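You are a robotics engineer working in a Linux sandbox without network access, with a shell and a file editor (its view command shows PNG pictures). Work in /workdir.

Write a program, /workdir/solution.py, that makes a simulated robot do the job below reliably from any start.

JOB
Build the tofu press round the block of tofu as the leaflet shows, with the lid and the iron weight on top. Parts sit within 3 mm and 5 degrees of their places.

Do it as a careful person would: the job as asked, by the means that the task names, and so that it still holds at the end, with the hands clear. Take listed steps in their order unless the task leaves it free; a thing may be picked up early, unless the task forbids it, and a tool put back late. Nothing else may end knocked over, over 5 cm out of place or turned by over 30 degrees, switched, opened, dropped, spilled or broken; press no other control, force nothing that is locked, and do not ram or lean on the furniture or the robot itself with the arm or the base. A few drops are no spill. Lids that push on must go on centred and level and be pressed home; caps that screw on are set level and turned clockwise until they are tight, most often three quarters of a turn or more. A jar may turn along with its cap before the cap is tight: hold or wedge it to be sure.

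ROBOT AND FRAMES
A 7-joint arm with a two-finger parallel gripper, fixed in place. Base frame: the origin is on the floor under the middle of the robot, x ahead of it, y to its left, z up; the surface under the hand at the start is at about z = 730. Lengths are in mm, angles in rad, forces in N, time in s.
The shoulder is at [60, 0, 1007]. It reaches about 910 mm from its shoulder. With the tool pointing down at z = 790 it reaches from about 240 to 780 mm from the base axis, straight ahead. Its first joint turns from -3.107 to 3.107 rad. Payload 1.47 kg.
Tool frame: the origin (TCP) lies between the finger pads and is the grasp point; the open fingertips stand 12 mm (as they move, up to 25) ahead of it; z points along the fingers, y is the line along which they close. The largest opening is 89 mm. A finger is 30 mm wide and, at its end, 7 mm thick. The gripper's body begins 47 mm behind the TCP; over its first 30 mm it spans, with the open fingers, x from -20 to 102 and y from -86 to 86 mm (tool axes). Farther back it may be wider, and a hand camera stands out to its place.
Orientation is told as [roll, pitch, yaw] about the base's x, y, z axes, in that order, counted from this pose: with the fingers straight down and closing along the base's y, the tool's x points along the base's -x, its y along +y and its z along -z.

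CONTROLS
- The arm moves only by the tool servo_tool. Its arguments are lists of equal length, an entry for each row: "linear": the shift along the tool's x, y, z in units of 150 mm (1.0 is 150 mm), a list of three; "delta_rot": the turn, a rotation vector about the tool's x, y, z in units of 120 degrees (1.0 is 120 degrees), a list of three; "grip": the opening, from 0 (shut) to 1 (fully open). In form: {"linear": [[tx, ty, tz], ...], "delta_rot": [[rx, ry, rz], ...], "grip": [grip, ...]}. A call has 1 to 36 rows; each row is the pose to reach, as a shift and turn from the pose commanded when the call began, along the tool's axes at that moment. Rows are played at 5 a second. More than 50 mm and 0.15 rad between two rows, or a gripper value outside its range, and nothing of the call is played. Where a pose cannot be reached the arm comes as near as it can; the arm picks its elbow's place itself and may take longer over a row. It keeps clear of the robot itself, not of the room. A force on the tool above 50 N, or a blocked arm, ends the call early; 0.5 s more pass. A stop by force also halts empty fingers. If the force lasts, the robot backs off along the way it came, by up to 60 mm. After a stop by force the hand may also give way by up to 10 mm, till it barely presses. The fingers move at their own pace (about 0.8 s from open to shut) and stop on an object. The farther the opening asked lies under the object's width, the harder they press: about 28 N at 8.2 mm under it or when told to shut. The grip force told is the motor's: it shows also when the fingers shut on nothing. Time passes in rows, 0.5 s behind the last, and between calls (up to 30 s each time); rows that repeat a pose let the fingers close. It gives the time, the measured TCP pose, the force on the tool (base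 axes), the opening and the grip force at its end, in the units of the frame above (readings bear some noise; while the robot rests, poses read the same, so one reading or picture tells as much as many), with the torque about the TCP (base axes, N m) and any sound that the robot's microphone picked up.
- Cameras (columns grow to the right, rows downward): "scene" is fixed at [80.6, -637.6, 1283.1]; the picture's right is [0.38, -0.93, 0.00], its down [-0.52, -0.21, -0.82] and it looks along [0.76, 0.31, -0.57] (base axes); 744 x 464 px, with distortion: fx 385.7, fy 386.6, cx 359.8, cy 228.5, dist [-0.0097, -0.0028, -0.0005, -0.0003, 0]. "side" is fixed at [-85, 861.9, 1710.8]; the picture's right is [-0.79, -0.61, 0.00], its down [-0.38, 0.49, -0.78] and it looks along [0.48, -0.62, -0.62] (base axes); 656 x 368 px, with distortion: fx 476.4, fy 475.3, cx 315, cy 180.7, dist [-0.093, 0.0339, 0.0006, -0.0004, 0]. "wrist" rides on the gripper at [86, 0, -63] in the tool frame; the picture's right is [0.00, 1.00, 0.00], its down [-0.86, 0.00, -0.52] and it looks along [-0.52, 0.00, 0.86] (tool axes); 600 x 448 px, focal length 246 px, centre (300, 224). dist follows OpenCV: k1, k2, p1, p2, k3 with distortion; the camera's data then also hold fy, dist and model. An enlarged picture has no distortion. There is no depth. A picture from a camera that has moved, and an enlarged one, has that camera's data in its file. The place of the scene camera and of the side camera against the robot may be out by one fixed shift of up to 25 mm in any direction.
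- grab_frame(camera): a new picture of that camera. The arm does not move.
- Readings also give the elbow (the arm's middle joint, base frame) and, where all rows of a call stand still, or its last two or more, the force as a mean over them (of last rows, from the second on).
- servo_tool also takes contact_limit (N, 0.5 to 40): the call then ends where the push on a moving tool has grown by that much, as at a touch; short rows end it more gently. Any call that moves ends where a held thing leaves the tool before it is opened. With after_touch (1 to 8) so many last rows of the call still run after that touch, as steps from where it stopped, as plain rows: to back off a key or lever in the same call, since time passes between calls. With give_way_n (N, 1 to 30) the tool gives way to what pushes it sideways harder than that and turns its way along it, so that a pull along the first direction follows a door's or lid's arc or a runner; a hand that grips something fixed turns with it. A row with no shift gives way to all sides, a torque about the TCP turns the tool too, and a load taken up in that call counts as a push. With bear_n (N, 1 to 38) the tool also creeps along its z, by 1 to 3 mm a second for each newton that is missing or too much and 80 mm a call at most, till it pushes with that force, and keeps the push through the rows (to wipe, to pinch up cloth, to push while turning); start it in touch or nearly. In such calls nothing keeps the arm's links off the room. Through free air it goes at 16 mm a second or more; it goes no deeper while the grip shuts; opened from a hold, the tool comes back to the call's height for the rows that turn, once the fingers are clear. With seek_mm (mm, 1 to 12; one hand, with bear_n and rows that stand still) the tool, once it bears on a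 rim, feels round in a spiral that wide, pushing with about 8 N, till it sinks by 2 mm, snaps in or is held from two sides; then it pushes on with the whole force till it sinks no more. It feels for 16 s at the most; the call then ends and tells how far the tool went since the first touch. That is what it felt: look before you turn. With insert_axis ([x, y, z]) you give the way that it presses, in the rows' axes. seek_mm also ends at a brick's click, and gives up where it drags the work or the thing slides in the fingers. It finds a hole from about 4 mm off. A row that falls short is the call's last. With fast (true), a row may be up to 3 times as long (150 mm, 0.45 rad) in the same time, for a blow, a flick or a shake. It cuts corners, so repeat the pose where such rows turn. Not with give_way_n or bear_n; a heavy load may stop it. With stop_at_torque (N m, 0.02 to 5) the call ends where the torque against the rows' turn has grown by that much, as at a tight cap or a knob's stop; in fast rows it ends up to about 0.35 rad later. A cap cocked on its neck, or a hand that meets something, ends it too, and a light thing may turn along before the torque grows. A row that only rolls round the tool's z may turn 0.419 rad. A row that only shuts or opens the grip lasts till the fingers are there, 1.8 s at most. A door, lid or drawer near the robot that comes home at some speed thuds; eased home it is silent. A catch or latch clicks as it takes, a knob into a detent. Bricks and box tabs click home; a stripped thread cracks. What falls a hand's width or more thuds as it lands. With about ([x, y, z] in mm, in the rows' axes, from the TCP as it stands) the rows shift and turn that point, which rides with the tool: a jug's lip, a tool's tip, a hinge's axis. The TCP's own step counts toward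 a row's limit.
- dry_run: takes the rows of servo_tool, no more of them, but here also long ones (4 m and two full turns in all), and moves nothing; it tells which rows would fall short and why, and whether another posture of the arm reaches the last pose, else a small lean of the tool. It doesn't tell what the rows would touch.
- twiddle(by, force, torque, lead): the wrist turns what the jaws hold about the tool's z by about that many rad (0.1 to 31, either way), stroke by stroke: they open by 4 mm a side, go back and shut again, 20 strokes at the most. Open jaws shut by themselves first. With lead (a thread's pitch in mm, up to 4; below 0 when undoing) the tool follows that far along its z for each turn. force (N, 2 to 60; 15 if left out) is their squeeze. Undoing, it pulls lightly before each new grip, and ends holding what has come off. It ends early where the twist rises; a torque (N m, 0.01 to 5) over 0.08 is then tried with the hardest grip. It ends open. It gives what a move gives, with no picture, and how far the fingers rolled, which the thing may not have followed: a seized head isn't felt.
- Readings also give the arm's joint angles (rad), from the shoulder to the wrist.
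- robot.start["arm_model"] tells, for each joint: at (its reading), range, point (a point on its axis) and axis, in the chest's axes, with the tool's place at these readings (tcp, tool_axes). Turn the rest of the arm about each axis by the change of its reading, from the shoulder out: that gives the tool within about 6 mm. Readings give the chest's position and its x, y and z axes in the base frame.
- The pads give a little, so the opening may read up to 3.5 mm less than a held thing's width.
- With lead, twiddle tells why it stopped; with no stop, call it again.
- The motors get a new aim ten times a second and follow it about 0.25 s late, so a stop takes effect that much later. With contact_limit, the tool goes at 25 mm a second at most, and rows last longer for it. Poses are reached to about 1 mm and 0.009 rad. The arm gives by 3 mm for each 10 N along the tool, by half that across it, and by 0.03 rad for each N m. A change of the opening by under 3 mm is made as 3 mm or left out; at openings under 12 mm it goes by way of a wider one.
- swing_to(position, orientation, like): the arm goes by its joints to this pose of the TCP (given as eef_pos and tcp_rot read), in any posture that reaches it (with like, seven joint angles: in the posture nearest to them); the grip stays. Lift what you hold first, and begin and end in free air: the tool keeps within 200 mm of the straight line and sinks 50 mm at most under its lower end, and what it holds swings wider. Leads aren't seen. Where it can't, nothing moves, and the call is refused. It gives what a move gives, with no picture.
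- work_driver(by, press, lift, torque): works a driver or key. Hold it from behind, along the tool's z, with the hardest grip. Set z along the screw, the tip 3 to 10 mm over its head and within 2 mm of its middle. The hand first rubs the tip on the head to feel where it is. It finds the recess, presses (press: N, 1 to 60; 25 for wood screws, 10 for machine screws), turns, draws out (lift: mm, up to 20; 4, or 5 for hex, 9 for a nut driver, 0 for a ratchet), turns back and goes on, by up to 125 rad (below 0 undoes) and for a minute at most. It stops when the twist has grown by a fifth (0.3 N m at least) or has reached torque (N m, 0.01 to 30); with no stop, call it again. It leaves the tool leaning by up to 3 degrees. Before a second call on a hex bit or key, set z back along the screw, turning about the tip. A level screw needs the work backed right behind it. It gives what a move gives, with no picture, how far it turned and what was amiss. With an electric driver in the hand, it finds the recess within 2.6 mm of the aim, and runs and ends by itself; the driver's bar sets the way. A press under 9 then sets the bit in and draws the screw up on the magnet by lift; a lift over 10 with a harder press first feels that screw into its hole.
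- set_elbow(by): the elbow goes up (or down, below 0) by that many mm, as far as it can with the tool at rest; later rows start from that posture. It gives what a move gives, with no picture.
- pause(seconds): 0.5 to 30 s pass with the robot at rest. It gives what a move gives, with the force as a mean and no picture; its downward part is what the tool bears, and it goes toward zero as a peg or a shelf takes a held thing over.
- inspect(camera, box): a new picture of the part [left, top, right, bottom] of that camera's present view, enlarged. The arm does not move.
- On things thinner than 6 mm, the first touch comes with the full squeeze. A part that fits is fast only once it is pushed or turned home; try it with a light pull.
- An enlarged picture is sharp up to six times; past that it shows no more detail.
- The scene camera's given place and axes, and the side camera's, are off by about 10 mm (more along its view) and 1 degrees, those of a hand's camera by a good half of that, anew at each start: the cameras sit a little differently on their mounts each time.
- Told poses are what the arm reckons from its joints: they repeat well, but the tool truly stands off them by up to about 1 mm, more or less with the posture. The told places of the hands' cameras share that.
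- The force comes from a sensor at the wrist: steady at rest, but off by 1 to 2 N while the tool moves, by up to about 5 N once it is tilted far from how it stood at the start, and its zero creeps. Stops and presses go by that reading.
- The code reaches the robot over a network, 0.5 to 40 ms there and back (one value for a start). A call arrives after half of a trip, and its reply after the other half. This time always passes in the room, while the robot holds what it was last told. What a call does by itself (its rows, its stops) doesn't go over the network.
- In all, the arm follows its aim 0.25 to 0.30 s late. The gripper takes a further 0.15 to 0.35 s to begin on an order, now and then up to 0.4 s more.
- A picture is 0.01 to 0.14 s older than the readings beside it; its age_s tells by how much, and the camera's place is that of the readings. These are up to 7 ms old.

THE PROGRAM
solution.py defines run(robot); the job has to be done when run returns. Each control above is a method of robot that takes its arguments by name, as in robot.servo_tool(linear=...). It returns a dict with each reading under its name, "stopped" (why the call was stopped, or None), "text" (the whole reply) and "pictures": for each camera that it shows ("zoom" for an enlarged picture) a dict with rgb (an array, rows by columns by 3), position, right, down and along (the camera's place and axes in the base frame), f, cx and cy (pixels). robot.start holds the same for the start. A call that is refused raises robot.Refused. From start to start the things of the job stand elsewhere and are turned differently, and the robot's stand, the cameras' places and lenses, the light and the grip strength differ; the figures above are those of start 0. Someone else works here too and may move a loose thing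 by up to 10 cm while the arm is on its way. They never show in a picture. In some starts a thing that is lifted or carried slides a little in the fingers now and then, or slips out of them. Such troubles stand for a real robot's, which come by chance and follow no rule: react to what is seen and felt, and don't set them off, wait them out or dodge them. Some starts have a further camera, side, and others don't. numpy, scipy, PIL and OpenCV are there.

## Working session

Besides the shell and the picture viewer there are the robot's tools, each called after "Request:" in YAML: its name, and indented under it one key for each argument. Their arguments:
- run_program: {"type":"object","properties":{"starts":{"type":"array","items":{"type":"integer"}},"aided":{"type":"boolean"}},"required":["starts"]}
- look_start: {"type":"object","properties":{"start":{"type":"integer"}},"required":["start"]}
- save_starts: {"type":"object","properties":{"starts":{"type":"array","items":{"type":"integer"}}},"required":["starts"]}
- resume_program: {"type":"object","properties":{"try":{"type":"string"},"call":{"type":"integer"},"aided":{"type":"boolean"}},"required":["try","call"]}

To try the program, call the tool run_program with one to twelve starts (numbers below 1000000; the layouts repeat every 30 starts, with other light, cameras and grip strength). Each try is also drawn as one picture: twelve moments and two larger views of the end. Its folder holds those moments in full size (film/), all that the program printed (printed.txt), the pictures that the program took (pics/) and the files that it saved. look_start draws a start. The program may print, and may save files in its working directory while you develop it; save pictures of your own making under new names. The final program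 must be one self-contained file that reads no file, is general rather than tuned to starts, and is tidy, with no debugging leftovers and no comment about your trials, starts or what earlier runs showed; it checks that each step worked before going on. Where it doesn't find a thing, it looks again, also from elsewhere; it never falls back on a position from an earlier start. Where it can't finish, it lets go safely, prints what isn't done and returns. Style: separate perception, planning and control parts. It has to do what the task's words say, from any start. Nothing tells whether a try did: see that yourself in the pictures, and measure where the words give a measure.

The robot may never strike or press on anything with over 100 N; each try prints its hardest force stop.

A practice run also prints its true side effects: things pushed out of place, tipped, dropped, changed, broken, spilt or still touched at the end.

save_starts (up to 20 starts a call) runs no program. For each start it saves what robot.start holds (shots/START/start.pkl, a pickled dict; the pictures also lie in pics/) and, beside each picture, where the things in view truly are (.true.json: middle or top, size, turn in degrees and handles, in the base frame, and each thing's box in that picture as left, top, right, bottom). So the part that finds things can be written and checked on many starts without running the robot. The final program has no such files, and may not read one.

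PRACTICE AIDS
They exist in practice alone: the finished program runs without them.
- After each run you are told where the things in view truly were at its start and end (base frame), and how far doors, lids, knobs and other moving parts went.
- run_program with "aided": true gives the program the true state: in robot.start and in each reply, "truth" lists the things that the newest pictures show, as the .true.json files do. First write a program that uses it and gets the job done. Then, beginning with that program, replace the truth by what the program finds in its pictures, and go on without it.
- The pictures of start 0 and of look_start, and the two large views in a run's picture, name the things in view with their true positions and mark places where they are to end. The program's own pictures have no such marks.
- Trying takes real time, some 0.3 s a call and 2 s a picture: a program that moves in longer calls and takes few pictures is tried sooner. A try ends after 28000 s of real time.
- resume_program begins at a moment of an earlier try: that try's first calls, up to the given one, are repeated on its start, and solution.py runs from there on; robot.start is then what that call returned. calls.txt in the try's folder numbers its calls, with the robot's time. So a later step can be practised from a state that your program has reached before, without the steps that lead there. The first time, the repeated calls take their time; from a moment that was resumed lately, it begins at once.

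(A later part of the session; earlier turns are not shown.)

```bash
cd /workdir && cat parts/70_arm.py parts/40_find.py
```

```text
# =============================================================================
# Control: the arm, the gripper and the hand camera
# =============================================================================

MAX_ROWS = 36


class Trouble(Exception):
    """A step did not work out."""


class Stuck(Exception):
    """The job cannot be finished."""


class Arm:
    def __init__(self, robot):
        self.robot = robot
        self.kinematics = Kinematics(robot.start)
        self.reading = robot.start
        self.opening = FULL_OPENING
        self.offsets = []
        self.pictured, self.still = None, True
        self.first_view = self.note(View(robot.start["pictures"]["wrist"], self.width))
        self.aim = self.pose

    @property
    def width(self):
        return self.reading["width"]

    @property
    def force(self):
        return np.array(self.reading["ft_force"])

    @property
    def pose(self):
        """The tool's pose, on the scale of the hand camera's told places, which are the finer ones."""
        if self.pictured is not None:
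            return self.pictured
        offset, pose = np.mean(self.offsets[-12:], axis=0), self.told_pose()
        return rigid(rotation(offset[3:]) @ pose[:3, :3], pose[:3, 3] + offset[:3])

    def told_pose(self):
        turned = Rotation.from_euler("xyz", self.reading["tcp_rot"]).as_matrix()
        return rigid(turned @ TOOL_DOWN, self.reading["eef_pos"])

    def note(self, view):
        if self.pictured is None:
            told = self.told_pose()
            self.offsets.append(np.r_[(view.tool - told)[:3, 3], rotvec(view.tool[:3, :3] @ told[:3, :3].T)])
        self.pictured = view.tool
        return view

    def take(self, reading, aim):
        """Keeps track of the commanded pose, from which the rows of the next call count."""
        self.reading, self.pictured, self.still = reading, None, False
        distance, angle = gap(aim, self.pose)
        if reading["stopped"] or distance > 3.5 or angle > 0.02:
            self.aim = self.pose
        elif gap(aim, self.aim)[0] > 10:
            self.aim = aim @ twist(0.25 * untwist(inverse(aim) @ self.pose))
        else:
            self.aim = aim
        return reading["stopped"]

    def settle(self):
        """Lets the arm come to rest; the force is then a mean."""
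        if not self.still:
            self.reading, self.still = self.robot.pause(seconds=0.7), True

    def picture(self, box=None):
        self.settle()
        if box is None:
            picture = self.robot.grab_frame(camera="wrist")["pictures"]["wrist"]
        else:
            picture = self.robot.inspect(camera="wrist", box=[int(b) for b in box])["pictures"]["zoom"]
        return self.note(View(picture, self.width))

    def close_up(self, points, mount, margin=12.0):
        """An enlarged picture of these points, and of a margin (mm) round them."""
        self.settle()
        lens = self.first_view
        pixels, depth = lens.project(mount, carry(lens.tool @ inverse(self.pose), points))
        rim = (margin * lens.f / np.maximum(depth, 30))[:, None]
        low = np.clip((pixels - rim).min(0), 0, lens.size - 80)
        high = np.clip((pixels + rim).max(0), low + 75, lens.size)
        return self.picture(np.r_[low, high])

    def play(self, poses, **options):
        """Plays one call of rows. Returns why it was stopped, or None."""
        steps = np.array([untwist(inverse(self.aim) @ pose) for pose in poses])
        try:
            reading = self.robot.servo_tool(
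                linear=(steps[:, :3] / 150).tolist(), delta_rot=(steps[:, 3:] / deg(120)).tolist(),
                grip=[float(np.clip(self.opening / FULL_OPENING, 0, 1))] * len(poses), **options)
        except self.robot.Refused as refusal:
            raise Trouble(f"a move was refused ({refusal})") from refusal
        return self.take(reading, poses[-1])

    def follow(self, poses, **options):
        """Plays a path in as few calls as the limits of a call allow."""
        while poses:
            count = 1
            while count < min(len(poses), MAX_ROWS) and gap(self.aim, poses[count])[1] < 2.8:
                count += 1
            stopped = self.play(poses[:count], **options)
            if stopped:
                return stopped
            poses = poses[count:]
        return None

    def lower(self, top, depth, limit, step=0.8):
        """Goes to a pose close by, then slowly straight down until a touch."""
        count = int(np.clip(depth / step, 3, MAX_ROWS - 1))
        return self.play([raised(top, -depth * i / count) for i in range(count + 1)], contact_limit=limit)

    def rub(self, shifts, force):
        """Moves sideways while bearing down with a force."""
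        rows = [shift(*offset) @ self.aim for offset in shifts]
        stopped = self.play(rows, bear_n=force, insert_axis=(-self.aim[2, :3]).tolist())
        self.aim = self.pose
        return stopped

    def wiggle(self, radius, force):
        """Bears down lightly and circles, so that a part that has caught on a rim finds its way in."""
        radii = np.interp(np.arange(24), (0, 8, 17, 22), (0.3, radius, radius, 0))
        return self.rub([rotation(Z * i * np.pi / 4) @ X * r for i, r in enumerate(radii)], force)

    def swing(self, target):
        """Goes by the joints into the plain posture. Returns whether it got there."""
        angles = Rotation.from_matrix(target[:3, :3] @ TOOL_DOWN).as_euler("xyz")
        try:
            reading = self.robot.swing_to(position=target[:3, 3].tolist(), orientation=angles.tolist(),
                                          like=self.kinematics.posture(target))
        except self.robot.Refused:
            return False
        return not self.take(reading, target)

    def grip(self, opening):
        self.opening = opening
        return self.play([self.aim] * 2)

    def let_go(self, opening):
        """Takes the push off before opening, so that the fingers do not spring forward."""
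        self.play([raised(self.pose, 0.5)] * 2)
        return self.grip(opening)

# =============================================================================
# Perception: searching the table for a part
# =============================================================================

WORK_AREA = ((220.0, 1000.0), (-620.0, 660.0))


class TableMap:
    """Edge directions of several views, laid onto level planes over the table."""

    CELL, LAYER = 2.5, 8.0
    DIRECTIONS = 24

    def __init__(self, views, mount, area=WORK_AREA):
        self.views, self.mount = views, mount
        self.xs, self.ys = (np.arange(low, high, self.CELL) for low, high in area)
        self.planes = {}

    def grid(self, z):
        return np.stack(np.meshgrid(self.xs, self.ys, [z], indexing="ij"), -1)[:, :, 0]

    def plane(self, z):
        """For each direction, how clearly the views show an edge that is brighter that way."""
        if z not in self.planes:
            grid = self.grid(z)
            total = np.zeros((self.DIRECTIONS,) + grid.shape[:2], np.float32)
            count = np.full(grid.shape[:2], 0.5, np.float32)
            for view in self.views:
                self.add_view(view, grid, total, count)
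            self.planes[z] = (255 * total / count).astype(np.uint8)
        return self.planes[z]

    def add_view(self, view, grid, total, count):
        pixels, depth = view.project(self.mount, grid)
        eye = (view.tool @ self.mount)[:3, 3]
        steep = unit(eye - grid)[..., 2]
        valid = view.inside(pixels, 3) & (depth > 40) & (steep > 0.45)
        coarse = grid[::4, ::4]
        covered = hidden(coarse.reshape(-1, 3), eye, view.covers(3.0))
        valid &= ~np.kron(covered.reshape(coarse.shape[:2]), np.ones((4, 4), bool))[:len(self.xs), :len(self.ys)]
        if not valid.any():
            return
        sigma = 0.8 if np.median(depth[valid]) / view.f > 0.4 * self.CELL else 2.0
        image = np.log(view.colours(pixels, sigma) + 15)
        dx, dy = (cv2.Sobel(image, cv2.CV_32F, j, 1 - j, scale=0.25) for j in (0, 1))
        power = np.sum(dx ** 2 + dy ** 2, axis=2)
        weight = (valid * steep ** 2).astype(np.float32)
        strength = power / (power + 0.15 ** 2)
        angle = np.arctan2(dy @ np.float32([1, 0.3, 0]), dx @ np.float32([1, 0.3, 0]))
        bins = np.round(angle * self.DIRECTIONS / (2 * np.pi)).astype(int) % self.DIRECTIONS
        layers = np.zeros_like(total)
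        np.put_along_axis(layers, bins[None], (strength * valid)[None], 0)
        layers = np.maximum(layers, 0.8 * np.maximum(np.roll(layers, 1, 0), np.roll(layers, -1, 0)))
        for layer, sums in zip(layers, total):
            sums += cv2.GaussianBlur(cv2.dilate(layer, np.ones((2, 2))), (0, 0), 0.8) * weight
        count += weight

    def bare_spots(self, table, grey, count=6):
        """The roomiest places within easy reach, where the green table top shows no edges, as (room, point)."""
        grid = self.grid(table)[::4, ::4]
        redness = np.array([point_colours(grid.reshape(-1, 3), view, self.mount)[:, 1] for view in self.views])
        green = (redness < grey[1] - 0.08).sum(0) > 0.5 * np.isfinite(redness).sum(0)
        green = ndimage.median_filter(green.reshape(grid.shape[:2]), 3)
        edges = ndimage.maximum_filter(self.plane(table).max(0), 4)[::4, ::4] > 70
        room = ndimage.distance_transform_edt(np.pad(green & ~edges, 1))[1:-1, 1:-1]
        room *= 4 * self.CELL * (np.abs(np.hypot(grid[..., 0], grid[..., 1]) - 510) < 110)
        spots = []
        for _ in range(count):
            best = np.unravel_index(np.argmax(room), room.shape)
            spots.append((room[best], grid[best]))
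            room = room * (np.linalg.norm(grid - grid[best], axis=2) > 110)
        return spots

    def candidates(self, shape, rest, sweep, count):
        """The best few poses of a shape that lies like `rest`, turned by up to `sweep`.

        The edges of its upper faces are matched, each on the plane nearest to it.
        """
        point = carry(rest, shape.samples[:, :3])
        tangent, first, second, bright = (shape.samples[:, i:i + 3] @ rest[:3, :3].T for i in range(3, 15, 3))
        radius, tone = shape.samples[:, 15], shape.samples[:, 18]
        outward = unit(np.cross(Z, tangent))
        outward *= np.sign(dots(outward, first + second))[:, None]
        point = point + (outward + Z) * radius[:, None] * 0.8
        polar = bright.any(1) | (tone != 0)
        bright = np.where(bright.any(1)[:, None], bright, -outward * np.where(tone < 0, -1, 1)[:, None])
        z = TABLE_Z + 2 + np.round((point[:, 2] - TABLE_Z - 2) / self.LAYER) * self.LAYER
        usable = (np.maximum(first[:, 2], second[:, 2]) > 0.5) & (np.abs(tangent[:, 2]) < 0.6)
        usable &= np.hypot(bright[:, 0], bright[:, 1]) > 0.5
        usable[usable] = ~hidden(point[usable], rest[:3, 3] + 1000 * Z, shape.boxes(rest, -1.3))
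        cells = np.round(np.c_[point[:, :2] / 8, bright[:, :2]])[usable]
        chosen = np.flatnonzero(usable)[np.unique(cells, axis=0, return_index=True)[1]]

        extent = np.hypot(point[chosen, 0], point[chosen, 1]).max()
        pad = int(extent / self.CELL) + 2
        planes = {h: np.pad(self.plane(h), ((0, 0), (pad, pad), (pad, pad))) for h in set(z[chosen])}
        best = np.zeros((len(self.xs), len(self.ys)), np.uint32)
        best_yaw = np.zeros(best.shape)
        for yaw in np.linspace(0, sweep, max(1, int(sweep * extent / 5)), endpoint=False):
            spin = rotation(Z * yaw)
            steps = np.round(point[chosen] @ spin.T / self.CELL).astype(int) + pad
            facing = (np.arctan2(bright[chosen, 1], bright[chosen, 0]) + yaw) * self.DIRECTIONS / (2 * np.pi)
            score = np.zeros_like(best)
            for (i, j, _), k, n in zip(steps, np.round(facing).astype(int), chosen):
                for flip in (0,) if polar[n] else (0, self.DIRECTIONS // 2):
                    score += planes[z[n]][(k + flip) % self.DIRECTIONS, i:i + len(self.xs), j:j + len(self.ys)]
            best_yaw[score > best] = yaw
            best = np.maximum(best, score)
        peaks = np.argwhere((best == ndimage.maximum_filter(best, 13)) & (best > 0))
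        peaks = sorted(map(tuple, peaks), key=lambda p: best[p], reverse=True)[:count]
        return [level(self.xs[i], self.ys[j], 0, best_yaw[i, j]) @ rest for i, j in peaks]


class WoodMap:
    """Where several views show bare wood that no known thing accounts for.

    It proposes poses for a wooden plate that may have fallen in any way.
    """

    STEP = 2
    TRIES, KEPT, ROUNDS = 3000, 100, 14

    def __init__(self, table_map, grey, known):
        self.table_map, self.views, self.mount = table_map, table_map.views, table_map.mount
        self.votes = [self.pixel_votes(view, grey, known) for view in self.views]
        self.random = np.random.default_rng(0)

    def pixel_votes(self, view, grey, known):
        """1 for new wood, -1 for no wood, and 0 where the view cannot tell."""
        red, green, blue = np.log(view.blurred(0.8)[::self.STEP, ::self.STEP] + 4).reshape(-1, 3).T
        votes = np.where(looks_like_wood(*(np.c_[green, red - green, blue - green] - grey).T), 1.0, -1.0)
        pixels = np.stack(np.meshgrid(*(np.arange(0, n, self.STEP) for n in view.size)), -1)
        camera = view.tool @ self.mount
        rays = np.c_[(pixels.reshape(-1, 2) - view.centre) / view.f, np.ones(len(votes))] @ camera[:3, :3].T
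        eye = camera[:3, 3]
        ground = eye + rays * ((TABLE_Z - eye[2]) / np.minimum(rays[:, 2], -0.01))[:, None]
        off_table = np.any([np.abs(ground[:, k] - np.mean(span)) > np.ptp(span) / 2 for k, span in enumerate(WORK_AREA)], 0)
        wood = np.flatnonzero(votes > 0)
        votes[wood[off_table[wood] | hidden(ground[wood], eye, known)]] = 0
        votes[hidden(ground, eye, view.covers(3.0))] = 0
        return np.pad(votes.reshape(pixels.shape[:2]), 1)

    def point_votes(self, points):
        """For each view, its votes on these points, and the solid angle of a unit area there as a vector."""
        for view, votes in zip(self.views, self.votes):
            cells = np.clip(view.project(self.mount, points)[0] / self.STEP + 1.5, 0, np.array(votes.shape[::-1]) - 1)
            column, row = np.moveaxis(cells.astype(int), -1, 0)
            sight = (view.tool @ self.mount)[:3, 3] - points
            yield (np.where(points[..., 2] > TABLE_Z - 4, votes[row, column], -1),
                   sight / np.linalg.norm(sight, axis=-1, keepdims=True) ** 3)

    def seeds(self, count):
        """The middles of the largest clouds of points that look like new wood from all sides."""
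        grid = np.stack([self.table_map.grid(TABLE_Z + height)[::2, ::2] for height in range(5, 150, 10)])
        cloud = np.maximum(sum(votes for votes, _ in self.point_votes(grid)) - 1, 0)
        cloud = ndimage.gaussian_filter(cloud, (1.5, 4, 4), mode="constant")
        peaks = np.argwhere((cloud == ndimage.maximum_filter(cloud, (30, 13, 13))) & (cloud > 0.1 * cloud.max() + 0.01))
        return [grid[peak] for peak in sorted(map(tuple, peaks), key=lambda peak: -cloud[peak])[:count]]

    def coverage(self, size, turns, middles):
        """For each pose of a plate, how much new wood its outline covers, less what it covers that is none."""
        points, normals = [], []
        for axis, side in itertools.product(range(3), (-1, 1)):
            counts = np.where(np.arange(3) == axis, 1, np.ceil(size / 16)).astype(int)
            cells = np.array(list(np.ndindex(*counts)))
            face = ((cells + self.random.random(cells.shape)) / counts - 0.5) * size
            face[:, axis] = side * size[axis] / 2
            points.append(face)
            normals.append(np.tile(np.eye(3)[axis] * side * size.prod() / size[axis] / len(face), (len(face), 1)))
        points, normals = (np.vstack(rows) @ turns.transpose(0, 2, 1) for rows in (points, normals))
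        return sum((votes * np.maximum((normals * sight).sum(-1), 0)).sum(1)
                   for votes, sight in self.point_votes(points + middles[:, None]))

    def candidates(self, shape, count=3):
        """Poses found by random search round each seed, in ever smaller steps."""
        for seed in self.seeds(count):
            turns = Rotation.random(self.TRIES, self.random).as_matrix()
            middles = seed + self.random.normal(0, 12, (self.TRIES, 3))
            for scale in 0.8 ** np.arange(self.ROUNDS):
                order = np.argsort(-self.coverage(shape.size, turns, middles))[:self.KEPT]
                best = rigid(turns[order[0]], middles[order[0]])
                parents = np.resize(order, self.TRIES // 2)
                steps = self.random.normal(0, scale, (len(parents), 6)) * (np.arange(len(parents)) >= self.KEPT)[:, None]
                turns = Rotation.from_rotvec(0.25 * steps[:, :3]).as_matrix() @ turns[parents]
                middles = middles[parents] + 12 * steps[:, 3:]
            for flip in (0, np.pi):
                yield best @ turn(X, flip) @ shift(z=shape.size[2] / 2)


def looks_like_wood(bright, red, blue):
    """Whether colours, taken against the slab's grey, can be those of the boards and the lid."""
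    return (bright > -1.1) & (red > -0.08) & (red < 0.25) & ((red - blue > 0.11) | (bright > 0.45))


def point_colours(points, view, mount, blockers=()):
    """Log brightness, redness and blueness at some points; NaN where they do not show."""
    pixels, depth = view.project(mount, points)
    boxes = view.covers(3.0) + list(blockers)
    free = view.inside(pixels) & (depth > 20) & ~hidden(points, (view.tool @ mount)[:3, 3], boxes)
    red, green, blue = np.log(view.colours(pixels[None], 0.8)[0] + 4).T
    return np.where(free[:, None], np.c_[green, red - green, blue - green], np.nan)


def surface_colour(points, views, mount, blockers=()):
    """The median colour at some points, or None if none of them shows."""
    seen = np.vstack([point_colours(points, view, mount, blockers) for view in views])
    seen = seen[~np.isnan(seen[:, 0])]
    return np.median(seen, axis=0) if len(seen) else None
```

```bash
cd /workdir && cat parts/30_fit.py dev/hook.py dev/drop.py dev/pick1.py dev/pick2.py dev/mkres.py
```

```text
# =============================================================================
# Perception: fitting part models to the edges in hand camera pictures
# =============================================================================

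NOMINAL_MOUNT = rigid(rotation(Z * deg(90)) @ rotation(X * deg(-31.13)), (86.2, 0.0, -62.5))
FIXED = 1e-5


class View:
    """A picture of the hand camera with the tool pose that it was taken from."""

    def __init__(self, picture, opening):
        axes = np.array([picture[k] for k in ("right", "down", "along")]).T
        told = rigid(Rotation.from_matrix(axes).as_matrix(), picture["position"])
        self.tool = told @ inverse(NOMINAL_MOUNT)
        self.opening = opening
        self.f = picture["f"]
        self.centre = np.array([picture["cx"], picture["cy"]]) - 0.5
        self.rgb = np.asarray(picture["rgb"])
        self.size = np.array(self.rgb.shape[1::-1])
        self.blurs = {}
        self.load = []

    def covers(self, grow):
        """The boxes of the fingers, and of what they carry in a view of other things."""
        return finger_boxes(self.tool, self.opening, grow) + self.load

    def blurred(self, sigma):
        if sigma not in self.blurs:
            self.blurs[sigma] = cv2.GaussianBlur(self.rgb.astype(np.float32), (0, 0), sigma)
        return self.blurs[sigma]

    def project(self, mount, points):
        """Pixels and depths of points of the base frame."""
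        local = carry(inverse(self.tool @ mount), points)
        depth = np.maximum(local[..., 2], 1e-3)
        return local[..., :2] / depth[..., None] * self.f + self.centre, depth

    def inside(self, pixels, margin=2):
        return np.all((pixels >= margin) & (pixels <= self.size - 1 - margin), axis=-1)

    def colours(self, pixels, sigma):
        grid = np.clip(pixels, -10, 5000).astype(np.float32)
        return cv2.remap(self.blurred(sigma), grid[..., 0], grid[..., 1], cv2.INTER_LINEAR,
                         borderMode=cv2.BORDER_REPLICATE)


def hidden(points, eye, boxes):
    """Which points lie behind one of the boxes, as seen from the eye."""
    result = np.zeros(len(points), bool)
    for pose, half in boxes:
        local = (points - pose[:3, 3]) @ pose[:3, :3]
        ray = (eye - pose[:3, 3]) @ pose[:3, :3] - local
        ray[np.abs(ray) < 1e-9] = 1e-9
        a, b = (-half - local) / ray, (half - local) / ray
        enter, leave = np.minimum(a, b).max(1), np.maximum(a, b).min(1)
        result |= (enter < leave) & (leave > 0) & (enter < 1)
    return result


class Edges:
    """The samples of a shape that show in a view, and the picture's edges near each."""

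    STEPS = 14
    CHOICES = 3

    def __init__(self, view, mount, shape, pose, blockers):
        self.view = view
        eye = (view.tool @ mount)[:3, 3]
        point, tangent, first, second, bright = (shape.samples[:, i:i + 3] for i in range(0, 15, 3))
        radius, as_outline, as_crease, tone = shape.samples[:, 15:].T
        sight = unit(carry(inverse(pose), eye) - point)
        shows_first, shows_second = dots(first, sight) > 0.07, dots(second, sight) > 0.07
        outline = shows_first != shows_second
        weight = outline * as_outline + (shows_first & shows_second) * as_crease
        across = unit(np.cross(tangent, sight))
        across *= np.where(dots(across, first + second) < 0, -1, 1)[:, None]
        point = point + across * radius[:, None]
        bright = bright - across * (tone * (outline & ~bright.any(1)))[:, None]

        world = carry(pose, point)
        pixels, depth = view.project(mount, world)
        keep = (weight > 0) & (depth > 20) & view.inside(pixels, 4) & (np.abs(dots(tangent, sight)) < 0.97)
        boxes = shape.boxes(pose, -1.3) + view.covers(2.0) + list(blockers)
        keep[keep] = ~hidden(world[keep], eye, boxes)

        self.points, self.weight, self.pixels = point[keep], weight[keep], pixels[keep]
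        self.scale = depth[keep] / view.f
        along = unit(view.project(mount, carry(pose, (point + 0.1 * tangent)[keep]))[0] - self.pixels)
        self.along, self.normal = along, along[:, ::-1] * (1, -1)
        lit = view.project(mount, carry(pose, (point + 0.1 * bright)[keep]))[0] - self.pixels
        self.polarity = np.sign(dots(lit, self.normal)) * bright[keep].any(1)

    def __len__(self):
        return len(self.points)

    def search(self, reach):
        """Finds the strongest picture edges within reach (mm) across each sample."""
        span = np.maximum(reach / self.scale, 4.0)
        pace = span / self.STEPS
        sigma = min((0.8, 1.3, 2.0, 3.0), key=lambda s: abs(s - np.median(pace)))
        ticks = np.arange(-self.STEPS - 1, self.STEPS + 2)
        line = self.pixels[:, None] + self.normal[:, None] * (pace[:, None] * ticks)[..., None]
        side = self.along[:, None] * 2.0 * sigma
        profile = sum(self.view.colours(line + side * k, sigma) for k in (-1, 0, 1)) / 3
        slope = np.gradient(profile, axis=1) * (2.5 * np.hypot(sigma, 0.7) / pace)[:, None, None]
        contrast = np.linalg.norm(slope, axis=2) / (np.linalg.norm(profile, axis=2).mean(1, keepdims=True) + 25)
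        wrong_way = slope[..., 0] * self.polarity[:, None] < 0
        contrast = np.where(wrong_way, 0.15 * contrast, contrast)
        before, here, after = contrast[:, :-2], contrast[:, 1:-1], contrast[:, 2:]
        peak = (here > before) & (here >= after) & self.view.inside(line[:, 1:-1])
        nudge = 0.5 * (before - after) / np.minimum(before - 2 * here + after, -1e-9)
        best = np.argsort(-here * peak, axis=1)[:, :self.CHOICES]
        strength = np.take_along_axis(here * peak, best, 1)
        self.offsets = np.take_along_axis(ticks[1:-1] + np.clip(nudge, -1, 1), best, 1) * pace[:, None]
        self.trust = strength ** 2 / (strength ** 2 + 0.06 ** 2) * np.sqrt(strength / (strength[:, :1] + 1e-9))

    def misses(self, mount, pose, tolerance):
        """For each sample, the distance (mm) to its likeliest edge and how well that fits."""
        moved = dots(self.view.project(mount, carry(pose, self.points))[0] - self.pixels, self.normal)
        miss = (self.offsets - moved[:, None]) * self.scale[:, None]
        spread = np.maximum(tolerance, 0.8 * self.scale)[:, None]
        support = self.trust / (1 + (miss / spread) ** 2) ** 2
        best = np.argmax(support, axis=1)[:, None]
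        return np.take_along_axis(miss, best, 1)[:, 0], np.take_along_axis(support, best, 1)[:, 0]

    def jacobian(self, mount, pose):
        """How the samples move across their edges (mm) with the part's and the mount's twist."""
        relative = inverse(self.view.tool @ mount) @ pose
        local = carry(relative, self.points)
        push = np.c_[self.normal, -dots(self.normal, local[:, :2]) / local[:, 2]]
        own = push @ relative[:3, :3]
        return np.c_[own, np.cross(self.points, own), -push, -np.cross(local, push)]


class Fit:
    """A fitted pose.

    Its score is the share of the visible edges that were found, or less if those
    that fix it lengthways or sideways are missing.
    """

    def __init__(self, pose, mount, score, seen):
        self.pose, self.mount, self.score, self.seen = pose, mount, score, seen


def fit_shape(shape, guess, views, mount, freedom, blockers=(), reaches=(6, 3, 1.5, 1.5),
              mount_freedom=(FIXED,) * 6, anchor=None):
    """Refines a pose, and the camera mount if that is free, until model and pictures agree.

    Freedoms are the standard deviations of the twists about the anchor (or the guess).
    """
    stiffness = 1 / np.r_[freedom, mount_freedom] ** 2
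    anchor = guess if anchor is None else anchor
    pose, first_mount, found = guess, mount, []
    for reach in reaches:
        found = [e for e in (Edges(v, mount, shape, pose, blockers) for v in views) if len(e) >= 6]
        if not found:
            return Fit(guess, first_mount, 0.0, 0.0)
        for edges in found:
            edges.search(reach)
        for tolerance in (0.7 * reach, 0.45 * reach, 0.3 * reach):
            strain = np.r_[untwist(inverse(anchor) @ pose), untwist(inverse(first_mount) @ mount)]
            normal, pull = np.diag(stiffness), -stiffness * strain
            for edges in found:
                miss, support = edges.misses(mount, pose, tolerance)
                noise = 0.2 ** 2 + (0.4 * edges.scale) ** 2 + (0.15 * tolerance) ** 2
                jacobian = edges.jacobian(mount, pose)
                weighted = jacobian.T * (0.25 * edges.weight * support / noise)
                normal += weighted @ jacobian
                pull += weighted @ miss
            step = np.linalg.solve(normal, pull)
            pose, mount = pose @ twist(step[:6]), mount @ twist(step[6:])
    weights = np.vstack([e.weight[:, None] * np.c_[np.ones(len(e)), e.jacobian(mount, pose)[:, :2] ** 2] for e in found])
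    shares = np.concatenate([e.misses(mount, pose, 1.2)[1] for e in found]) @ weights / (weights.sum(0) + 1e-9)
    return Fit(pose, mount, min(shares[0], 0.15 + shares[1:].min()), weights[:, 0].sum())


def hand_eye(views, sightings, guess):
    """The mount and the slab's level pose that explain where the slab seemed to be in each view.

    Returns them with the remaining error in mm.
    """
    marks = np.array([(x, y, 0) for x in (-80, 80) for y in (-40, 40)])
    seen = [view.project(NOMINAL_MOUNT, carry(pose, marks))[0] for view, pose in zip(views, sightings)]
    spread = np.array([6, 6, 6, 0.008, 0.008, 0.008, 20, 20, 0.5, 0.1])

    def errors(x):
        mount, points = NOMINAL_MOUNT @ twist(x[:6]), carry(guess @ level(*x[6:]), marks)
        shown = [view.project(mount, points) for view in views]
        return np.ravel([(p - q) * depth[:, None] / v.f for (p, depth), q, v in zip(shown, seen, views)])

    x = optimize.least_squares(lambda x: np.r_[errors(x) / 0.4, x / spread], np.zeros(10), x_scale="jac").x
    return NOMINAL_MOUNT @ twist(x[:6]), guess @ level(*x[6:]), errors(x).std()


# ---- development only
import pickle,time,traceback,sys
np.set_printoptions(precision=2,suppress=True,linewidth=220)
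_LOG=[];_PICS=[];_FITS=[]
def L(*a): _LOG.append(' '.join(str(x) for x in a))
def show(T): return '[%.2f %.2f %.2f] yaw %.2f tilt %.2f'%(*T[:3,3],np.degrees(yaw_of(T)),np.degrees(tilt_of(T)))
def tw(T):
    s=untwist(T);return '(%.2f %.2f %.2f | %.2f %.2f %.2f)'%(*s[:3],*np.degrees(s[3:]))
class Rec:
    def __init__(s,robot): s.r=robot;s.start=robot.start;s.Refused=robot.Refused;s.n=0;s.width=robot.start['width'];s.truth=None;s.known={}
    def __getattr__(s,name):
        def f(**kw):
            r=getattr(s.r,name)(**kw);s.n+=1;s.width=r.get('width',s.width)
            if name in('servo_tool','swing_to'):
                t=r['text'];snd=[l for l in t.split('\n') if 'sound' in l.lower() or 'heard' in l.lower()]
                L('   #%d %s rows %d %s t%.1f pos %s F %s w %.1f gf %.1f %s %s'%(s.n,name[:5],len(kw.get('grip',[])),{k:v for k,v in kw.items() if k not in('linear','delta_rot','grip','position','orientation','like','insert_axis')} or '',r['time_s'],np.array(r['eef_pos']),np.array(r['ft_force']),r['width'],r['grasp_force'],r['stopped'] or '',snd or ''))
            for p in (r.get('pictures') or {}).values():
                q={k:v for k,v in p.items() if k!='rgb'};q['png']=cv2.imencode('.png',p['rgb'])[1]
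                _PICS.append(dict(tag='',n=s.n,pic=q,width=s.width,zoom=name=='inspect',truth=r.get('truth')));s.truth=r.get('truth')
            if name in('grab_frame','inspect'):
                for t in r.get('truth') or []:
                    k=s.known.setdefault(t['name'],[])
                    if k and min(np.linalg.norm(np.array(t['centre'])-c) for c in k)>6: L('   TRUTH',t['name'],t['centre'],t.get('yaw'),'tilt',t.get('tilt'))
                    k.append(t['centre'])
            return r
        return f
_vi=View.__init__
def _v(self,p,o): _vi(self,p,o);self.idx=len(_PICS)-1
View.__init__=_v
_fs=fit_shape
def fit_shape(shape,guess,views,mount,freedom,blockers=(),*a,**k):
    f=_fs(shape,guess,views,mount,freedom,blockers,*a,**k)
    who=sys._getframe(1).f_code.co_name
    _FITS.append(dict(name=shape.name,samples=None if shape in (SLAB,TOFU,LONG,SHORT,LID,RING,LEAFLET) else shape.samples.astype('f4'),solids=shape.solids,guess=guess,pose=f.pose,mount=f.mount,views=[v.idx for v in views],blockers=list(blockers),freedom=freedom,score=f.score,who=who,a=a,k=k))
    if who=='track_slab': _FITS[-1]['who']='alone'
    if who=='track_held' and freedom is not UNMOVED and getattr(_fs,'last',-9)==views[0].idx and f.score<=_fs.best+.02: return f
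    _fs.last=views[0].idx;_fs.best=f.score
    if who=='<listcomp>': who='astray'
    if who!='search' or f.score>.45:
        tr=''
        for t in (_PICS[views[-1].idx]['truth'] or []) if len(views)<3 else []:
            if (shape.name.split()[0] in t['name'] and 'plate' not in t['name'] or shape.name=='press' and 'slab' in t['name']) and np.hypot(*(np.array(t['centre'][:2])-f.pose[:2,3]))<25: tr='true %s %s top %s'%(t['centre'],t.get('yaw'),t['foot_top_z'][1])
        L('  fit%d %s %s sc %.2f n %.0f %s d %s %s'%(len(_FITS)-1,who,shape.name,f.score,f.seen,show(f.pose),tw(inverse(guess)@f.pose),tr))
    return f
def _wrap(name):
    g=getattr(Job,name)
    def h(self,*a,**k):
        L('>',name,self.part.name if self.part else '',*([self.purpose,'w%.1f'%self.grip.width,'grasp '+tw(self.grip.pose@rigid(TOOL_DOWN))+tw(self.grip.settle),'spare %.0f'%self.arm.kinematics.spare_reach(self.grip.tool(self.part)),show(self.part.pose)] if name=='take' else []))
        try: return g(self,*a,**k)
        except (Trouble,Stuck) as e: L('! Trouble in',name,e);raise
    setattr(Job,name,h)
for _n in [n for n in vars(Job) if not n.startswith('_') and callable(vars(Job)[n]) and n not in('felt','follow','go','look','sight_held','sight_press','sight','build','creep','rise','stand_back','line_up','choose','approach','release','fingers_hold','move','lift','wide_view','search_on','sight_tofu','sight_press_from_above','sight_press_from_round','centre_tofu')]: _wrap(_n)
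_home=is_home
def is_home(shape,pose,goal,*a):
    r=_home(shape,pose,goal,*a)
    if gap(pose,goal)[0]<30: L('  HOME',sys._getframe(1).f_code.co_name,shape.name,r,tw(inverse(goal@shift(z=-shape.size[2]/2))@facing(pose,goal)@shift(z=-shape.size[2]/2)))
    return r
_tm=Scene.tofu_miss
def _tmm(self,views):
    r=_tm(self,views);t={t['name']:t['centre'] for t in _PICS[-1]['truth'] or []}
    L('  TOFU',r,np.array(t['firm tofu block'][:2])-t['grooved stone slab'][:2] if 'firm tofu block' in t and 'grooved stone slab' in t else '');return r
Scene.tofu_miss=_tmm
_SNAPS=[]
_mv=Job.move
def _move(self):
    sc=self.scene;lit=lambda a:None if a is None else np.asarray(a).tolist()
    if not self.holding:
        _SNAPS.append((self.arm.robot.n,dict(mount=lit(sc.mount),table=float(sc.table),slab=lit(sc.slab),rack=lit(sc.rack),leaflet=lit(sc.leaflet),grey=lit(sc.grey),spots=[(float(r),lit(p)) for r,p in sc.spots],
          parts=[(lit(p.pose),None if p.place is None else [q is p.place for q in p.places].index(True)) for p in sc.parts],model=self.arm.robot.start['arm_model'],chest=lit(self.arm.robot.start['chest position']),opening=float(self.arm.opening))))
        L('SNAP',self.arm.robot.n)
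    return _mv(self)
Job.move=_move
_play=Arm.play
def _p(self,poses,*a,**k):
    r=_play(self,poses,*a,**k);_LOG[-1]+=' err '+tw(inverse(poses[-1])@self.pose);return r
Arm.play=_p
_run=run
def run(robot):
    t0=time.time()
    try: _run(Rec(robot))
    except Exception: L(traceback.format_exc());print(traceback.format_exc()[-600:])
    finally:
        L('real',time.time()-t0);open('log.txt','w').write('\n'.join(_LOG));pickle.dump(dict(pics=_PICS,fits=_FITS),open('log.pkl','wb'));pickle.dump(_SNAPS,open('snaps.pkl','wb'))

# ---- development only: forced drops
_rng=np.random.default_rng()
_DROPS=None
_go=Job.go
def _go_drop(self,target):
    global _DROPS
    if _DROPS is None: _DROPS=PICK()
    if self.holding and self.purpose==INSERT and sys._getframe(1).f_code.co_name=='insert':
        key=(self.part.name,len(self.scene.placed()))
        if key in _DROPS:
            share=_DROPS.pop(key);path=self.planner.route(self.arm.aim,target,self.arm.opening,self.part)
            n=int(len(path)*share)
            if n: self.follow(path[:n])
            print('FORCED DROP',key,round(share,2));L('! FORCED DROP',key,share)
            o=self.arm.opening;self.arm.opening=min(88,self.grip.width+25);self.arm.play(path[n:n+2] or [self.arm.aim]*2);self.arm.grip(o)
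            self.felt(None)
    return _go(self,target)
Job.go=_go_drop
def PICK():
    k=[('long board',1),('long board',2),('short board',3),('short board',4)][_rng.integers(4)]
    return {k:_rng.uniform(0.1,0.7)}
def PICK():
    ks=[('tofu',0),('lid',5),('ring weight',6)]
    ks.pop(_rng.integers(3))
    return {k:_rng.uniform(0.15,0.95) for k in ks}
"""mkres.py RUN SNAP : writes dev/res_state.py with the scene as it was at that call, and resumed_job()"""
import pickle,sys
S=dict(pickle.load(open(f'/workdir/runs/{sys.argv[1]}/snaps.pkl','rb')))[int(sys.argv[2])]
open('/workdir/dev/res_state.py','w').write('\nSTATE=%r\n'%S+'''
def resumed_job(robot):
    S=STATE;A=lambda a:None if a is None else np.array(a)
    start=dict(robot.pause(seconds=.5));start['pictures']=robot.grab_frame(camera='wrist')['pictures'];start['arm_model']=S['model'];start['chest position']=S['chest']
    rec=Rec(robot);rec.start=start;rec.width=start['width'];job=Job(rec);sc=job.scene
    sc.mount,sc.slab,sc.table,sc.rack,sc.leaflet,sc.grey=A(S['mount']),A(S['slab']),S['table'],A(S['rack']),A(S['leaflet']),A(S['grey'])
    sc.spots=[(r,A(p)) for r,p in S['spots']]
    for p,(pose,k) in zip(sc.parts,S['parts']): p.pose=A(pose);p.place=None if k is None else p.places[k]
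    job.surveyed=True;job.arm.opening=S['opening']
    return job
def dump():
    open('log.txt','w').write('\\n'.join(_LOG));pickle.dump(dict(pics=_PICS,fits=_FITS),open('log.pkl','wb'))
''')
```

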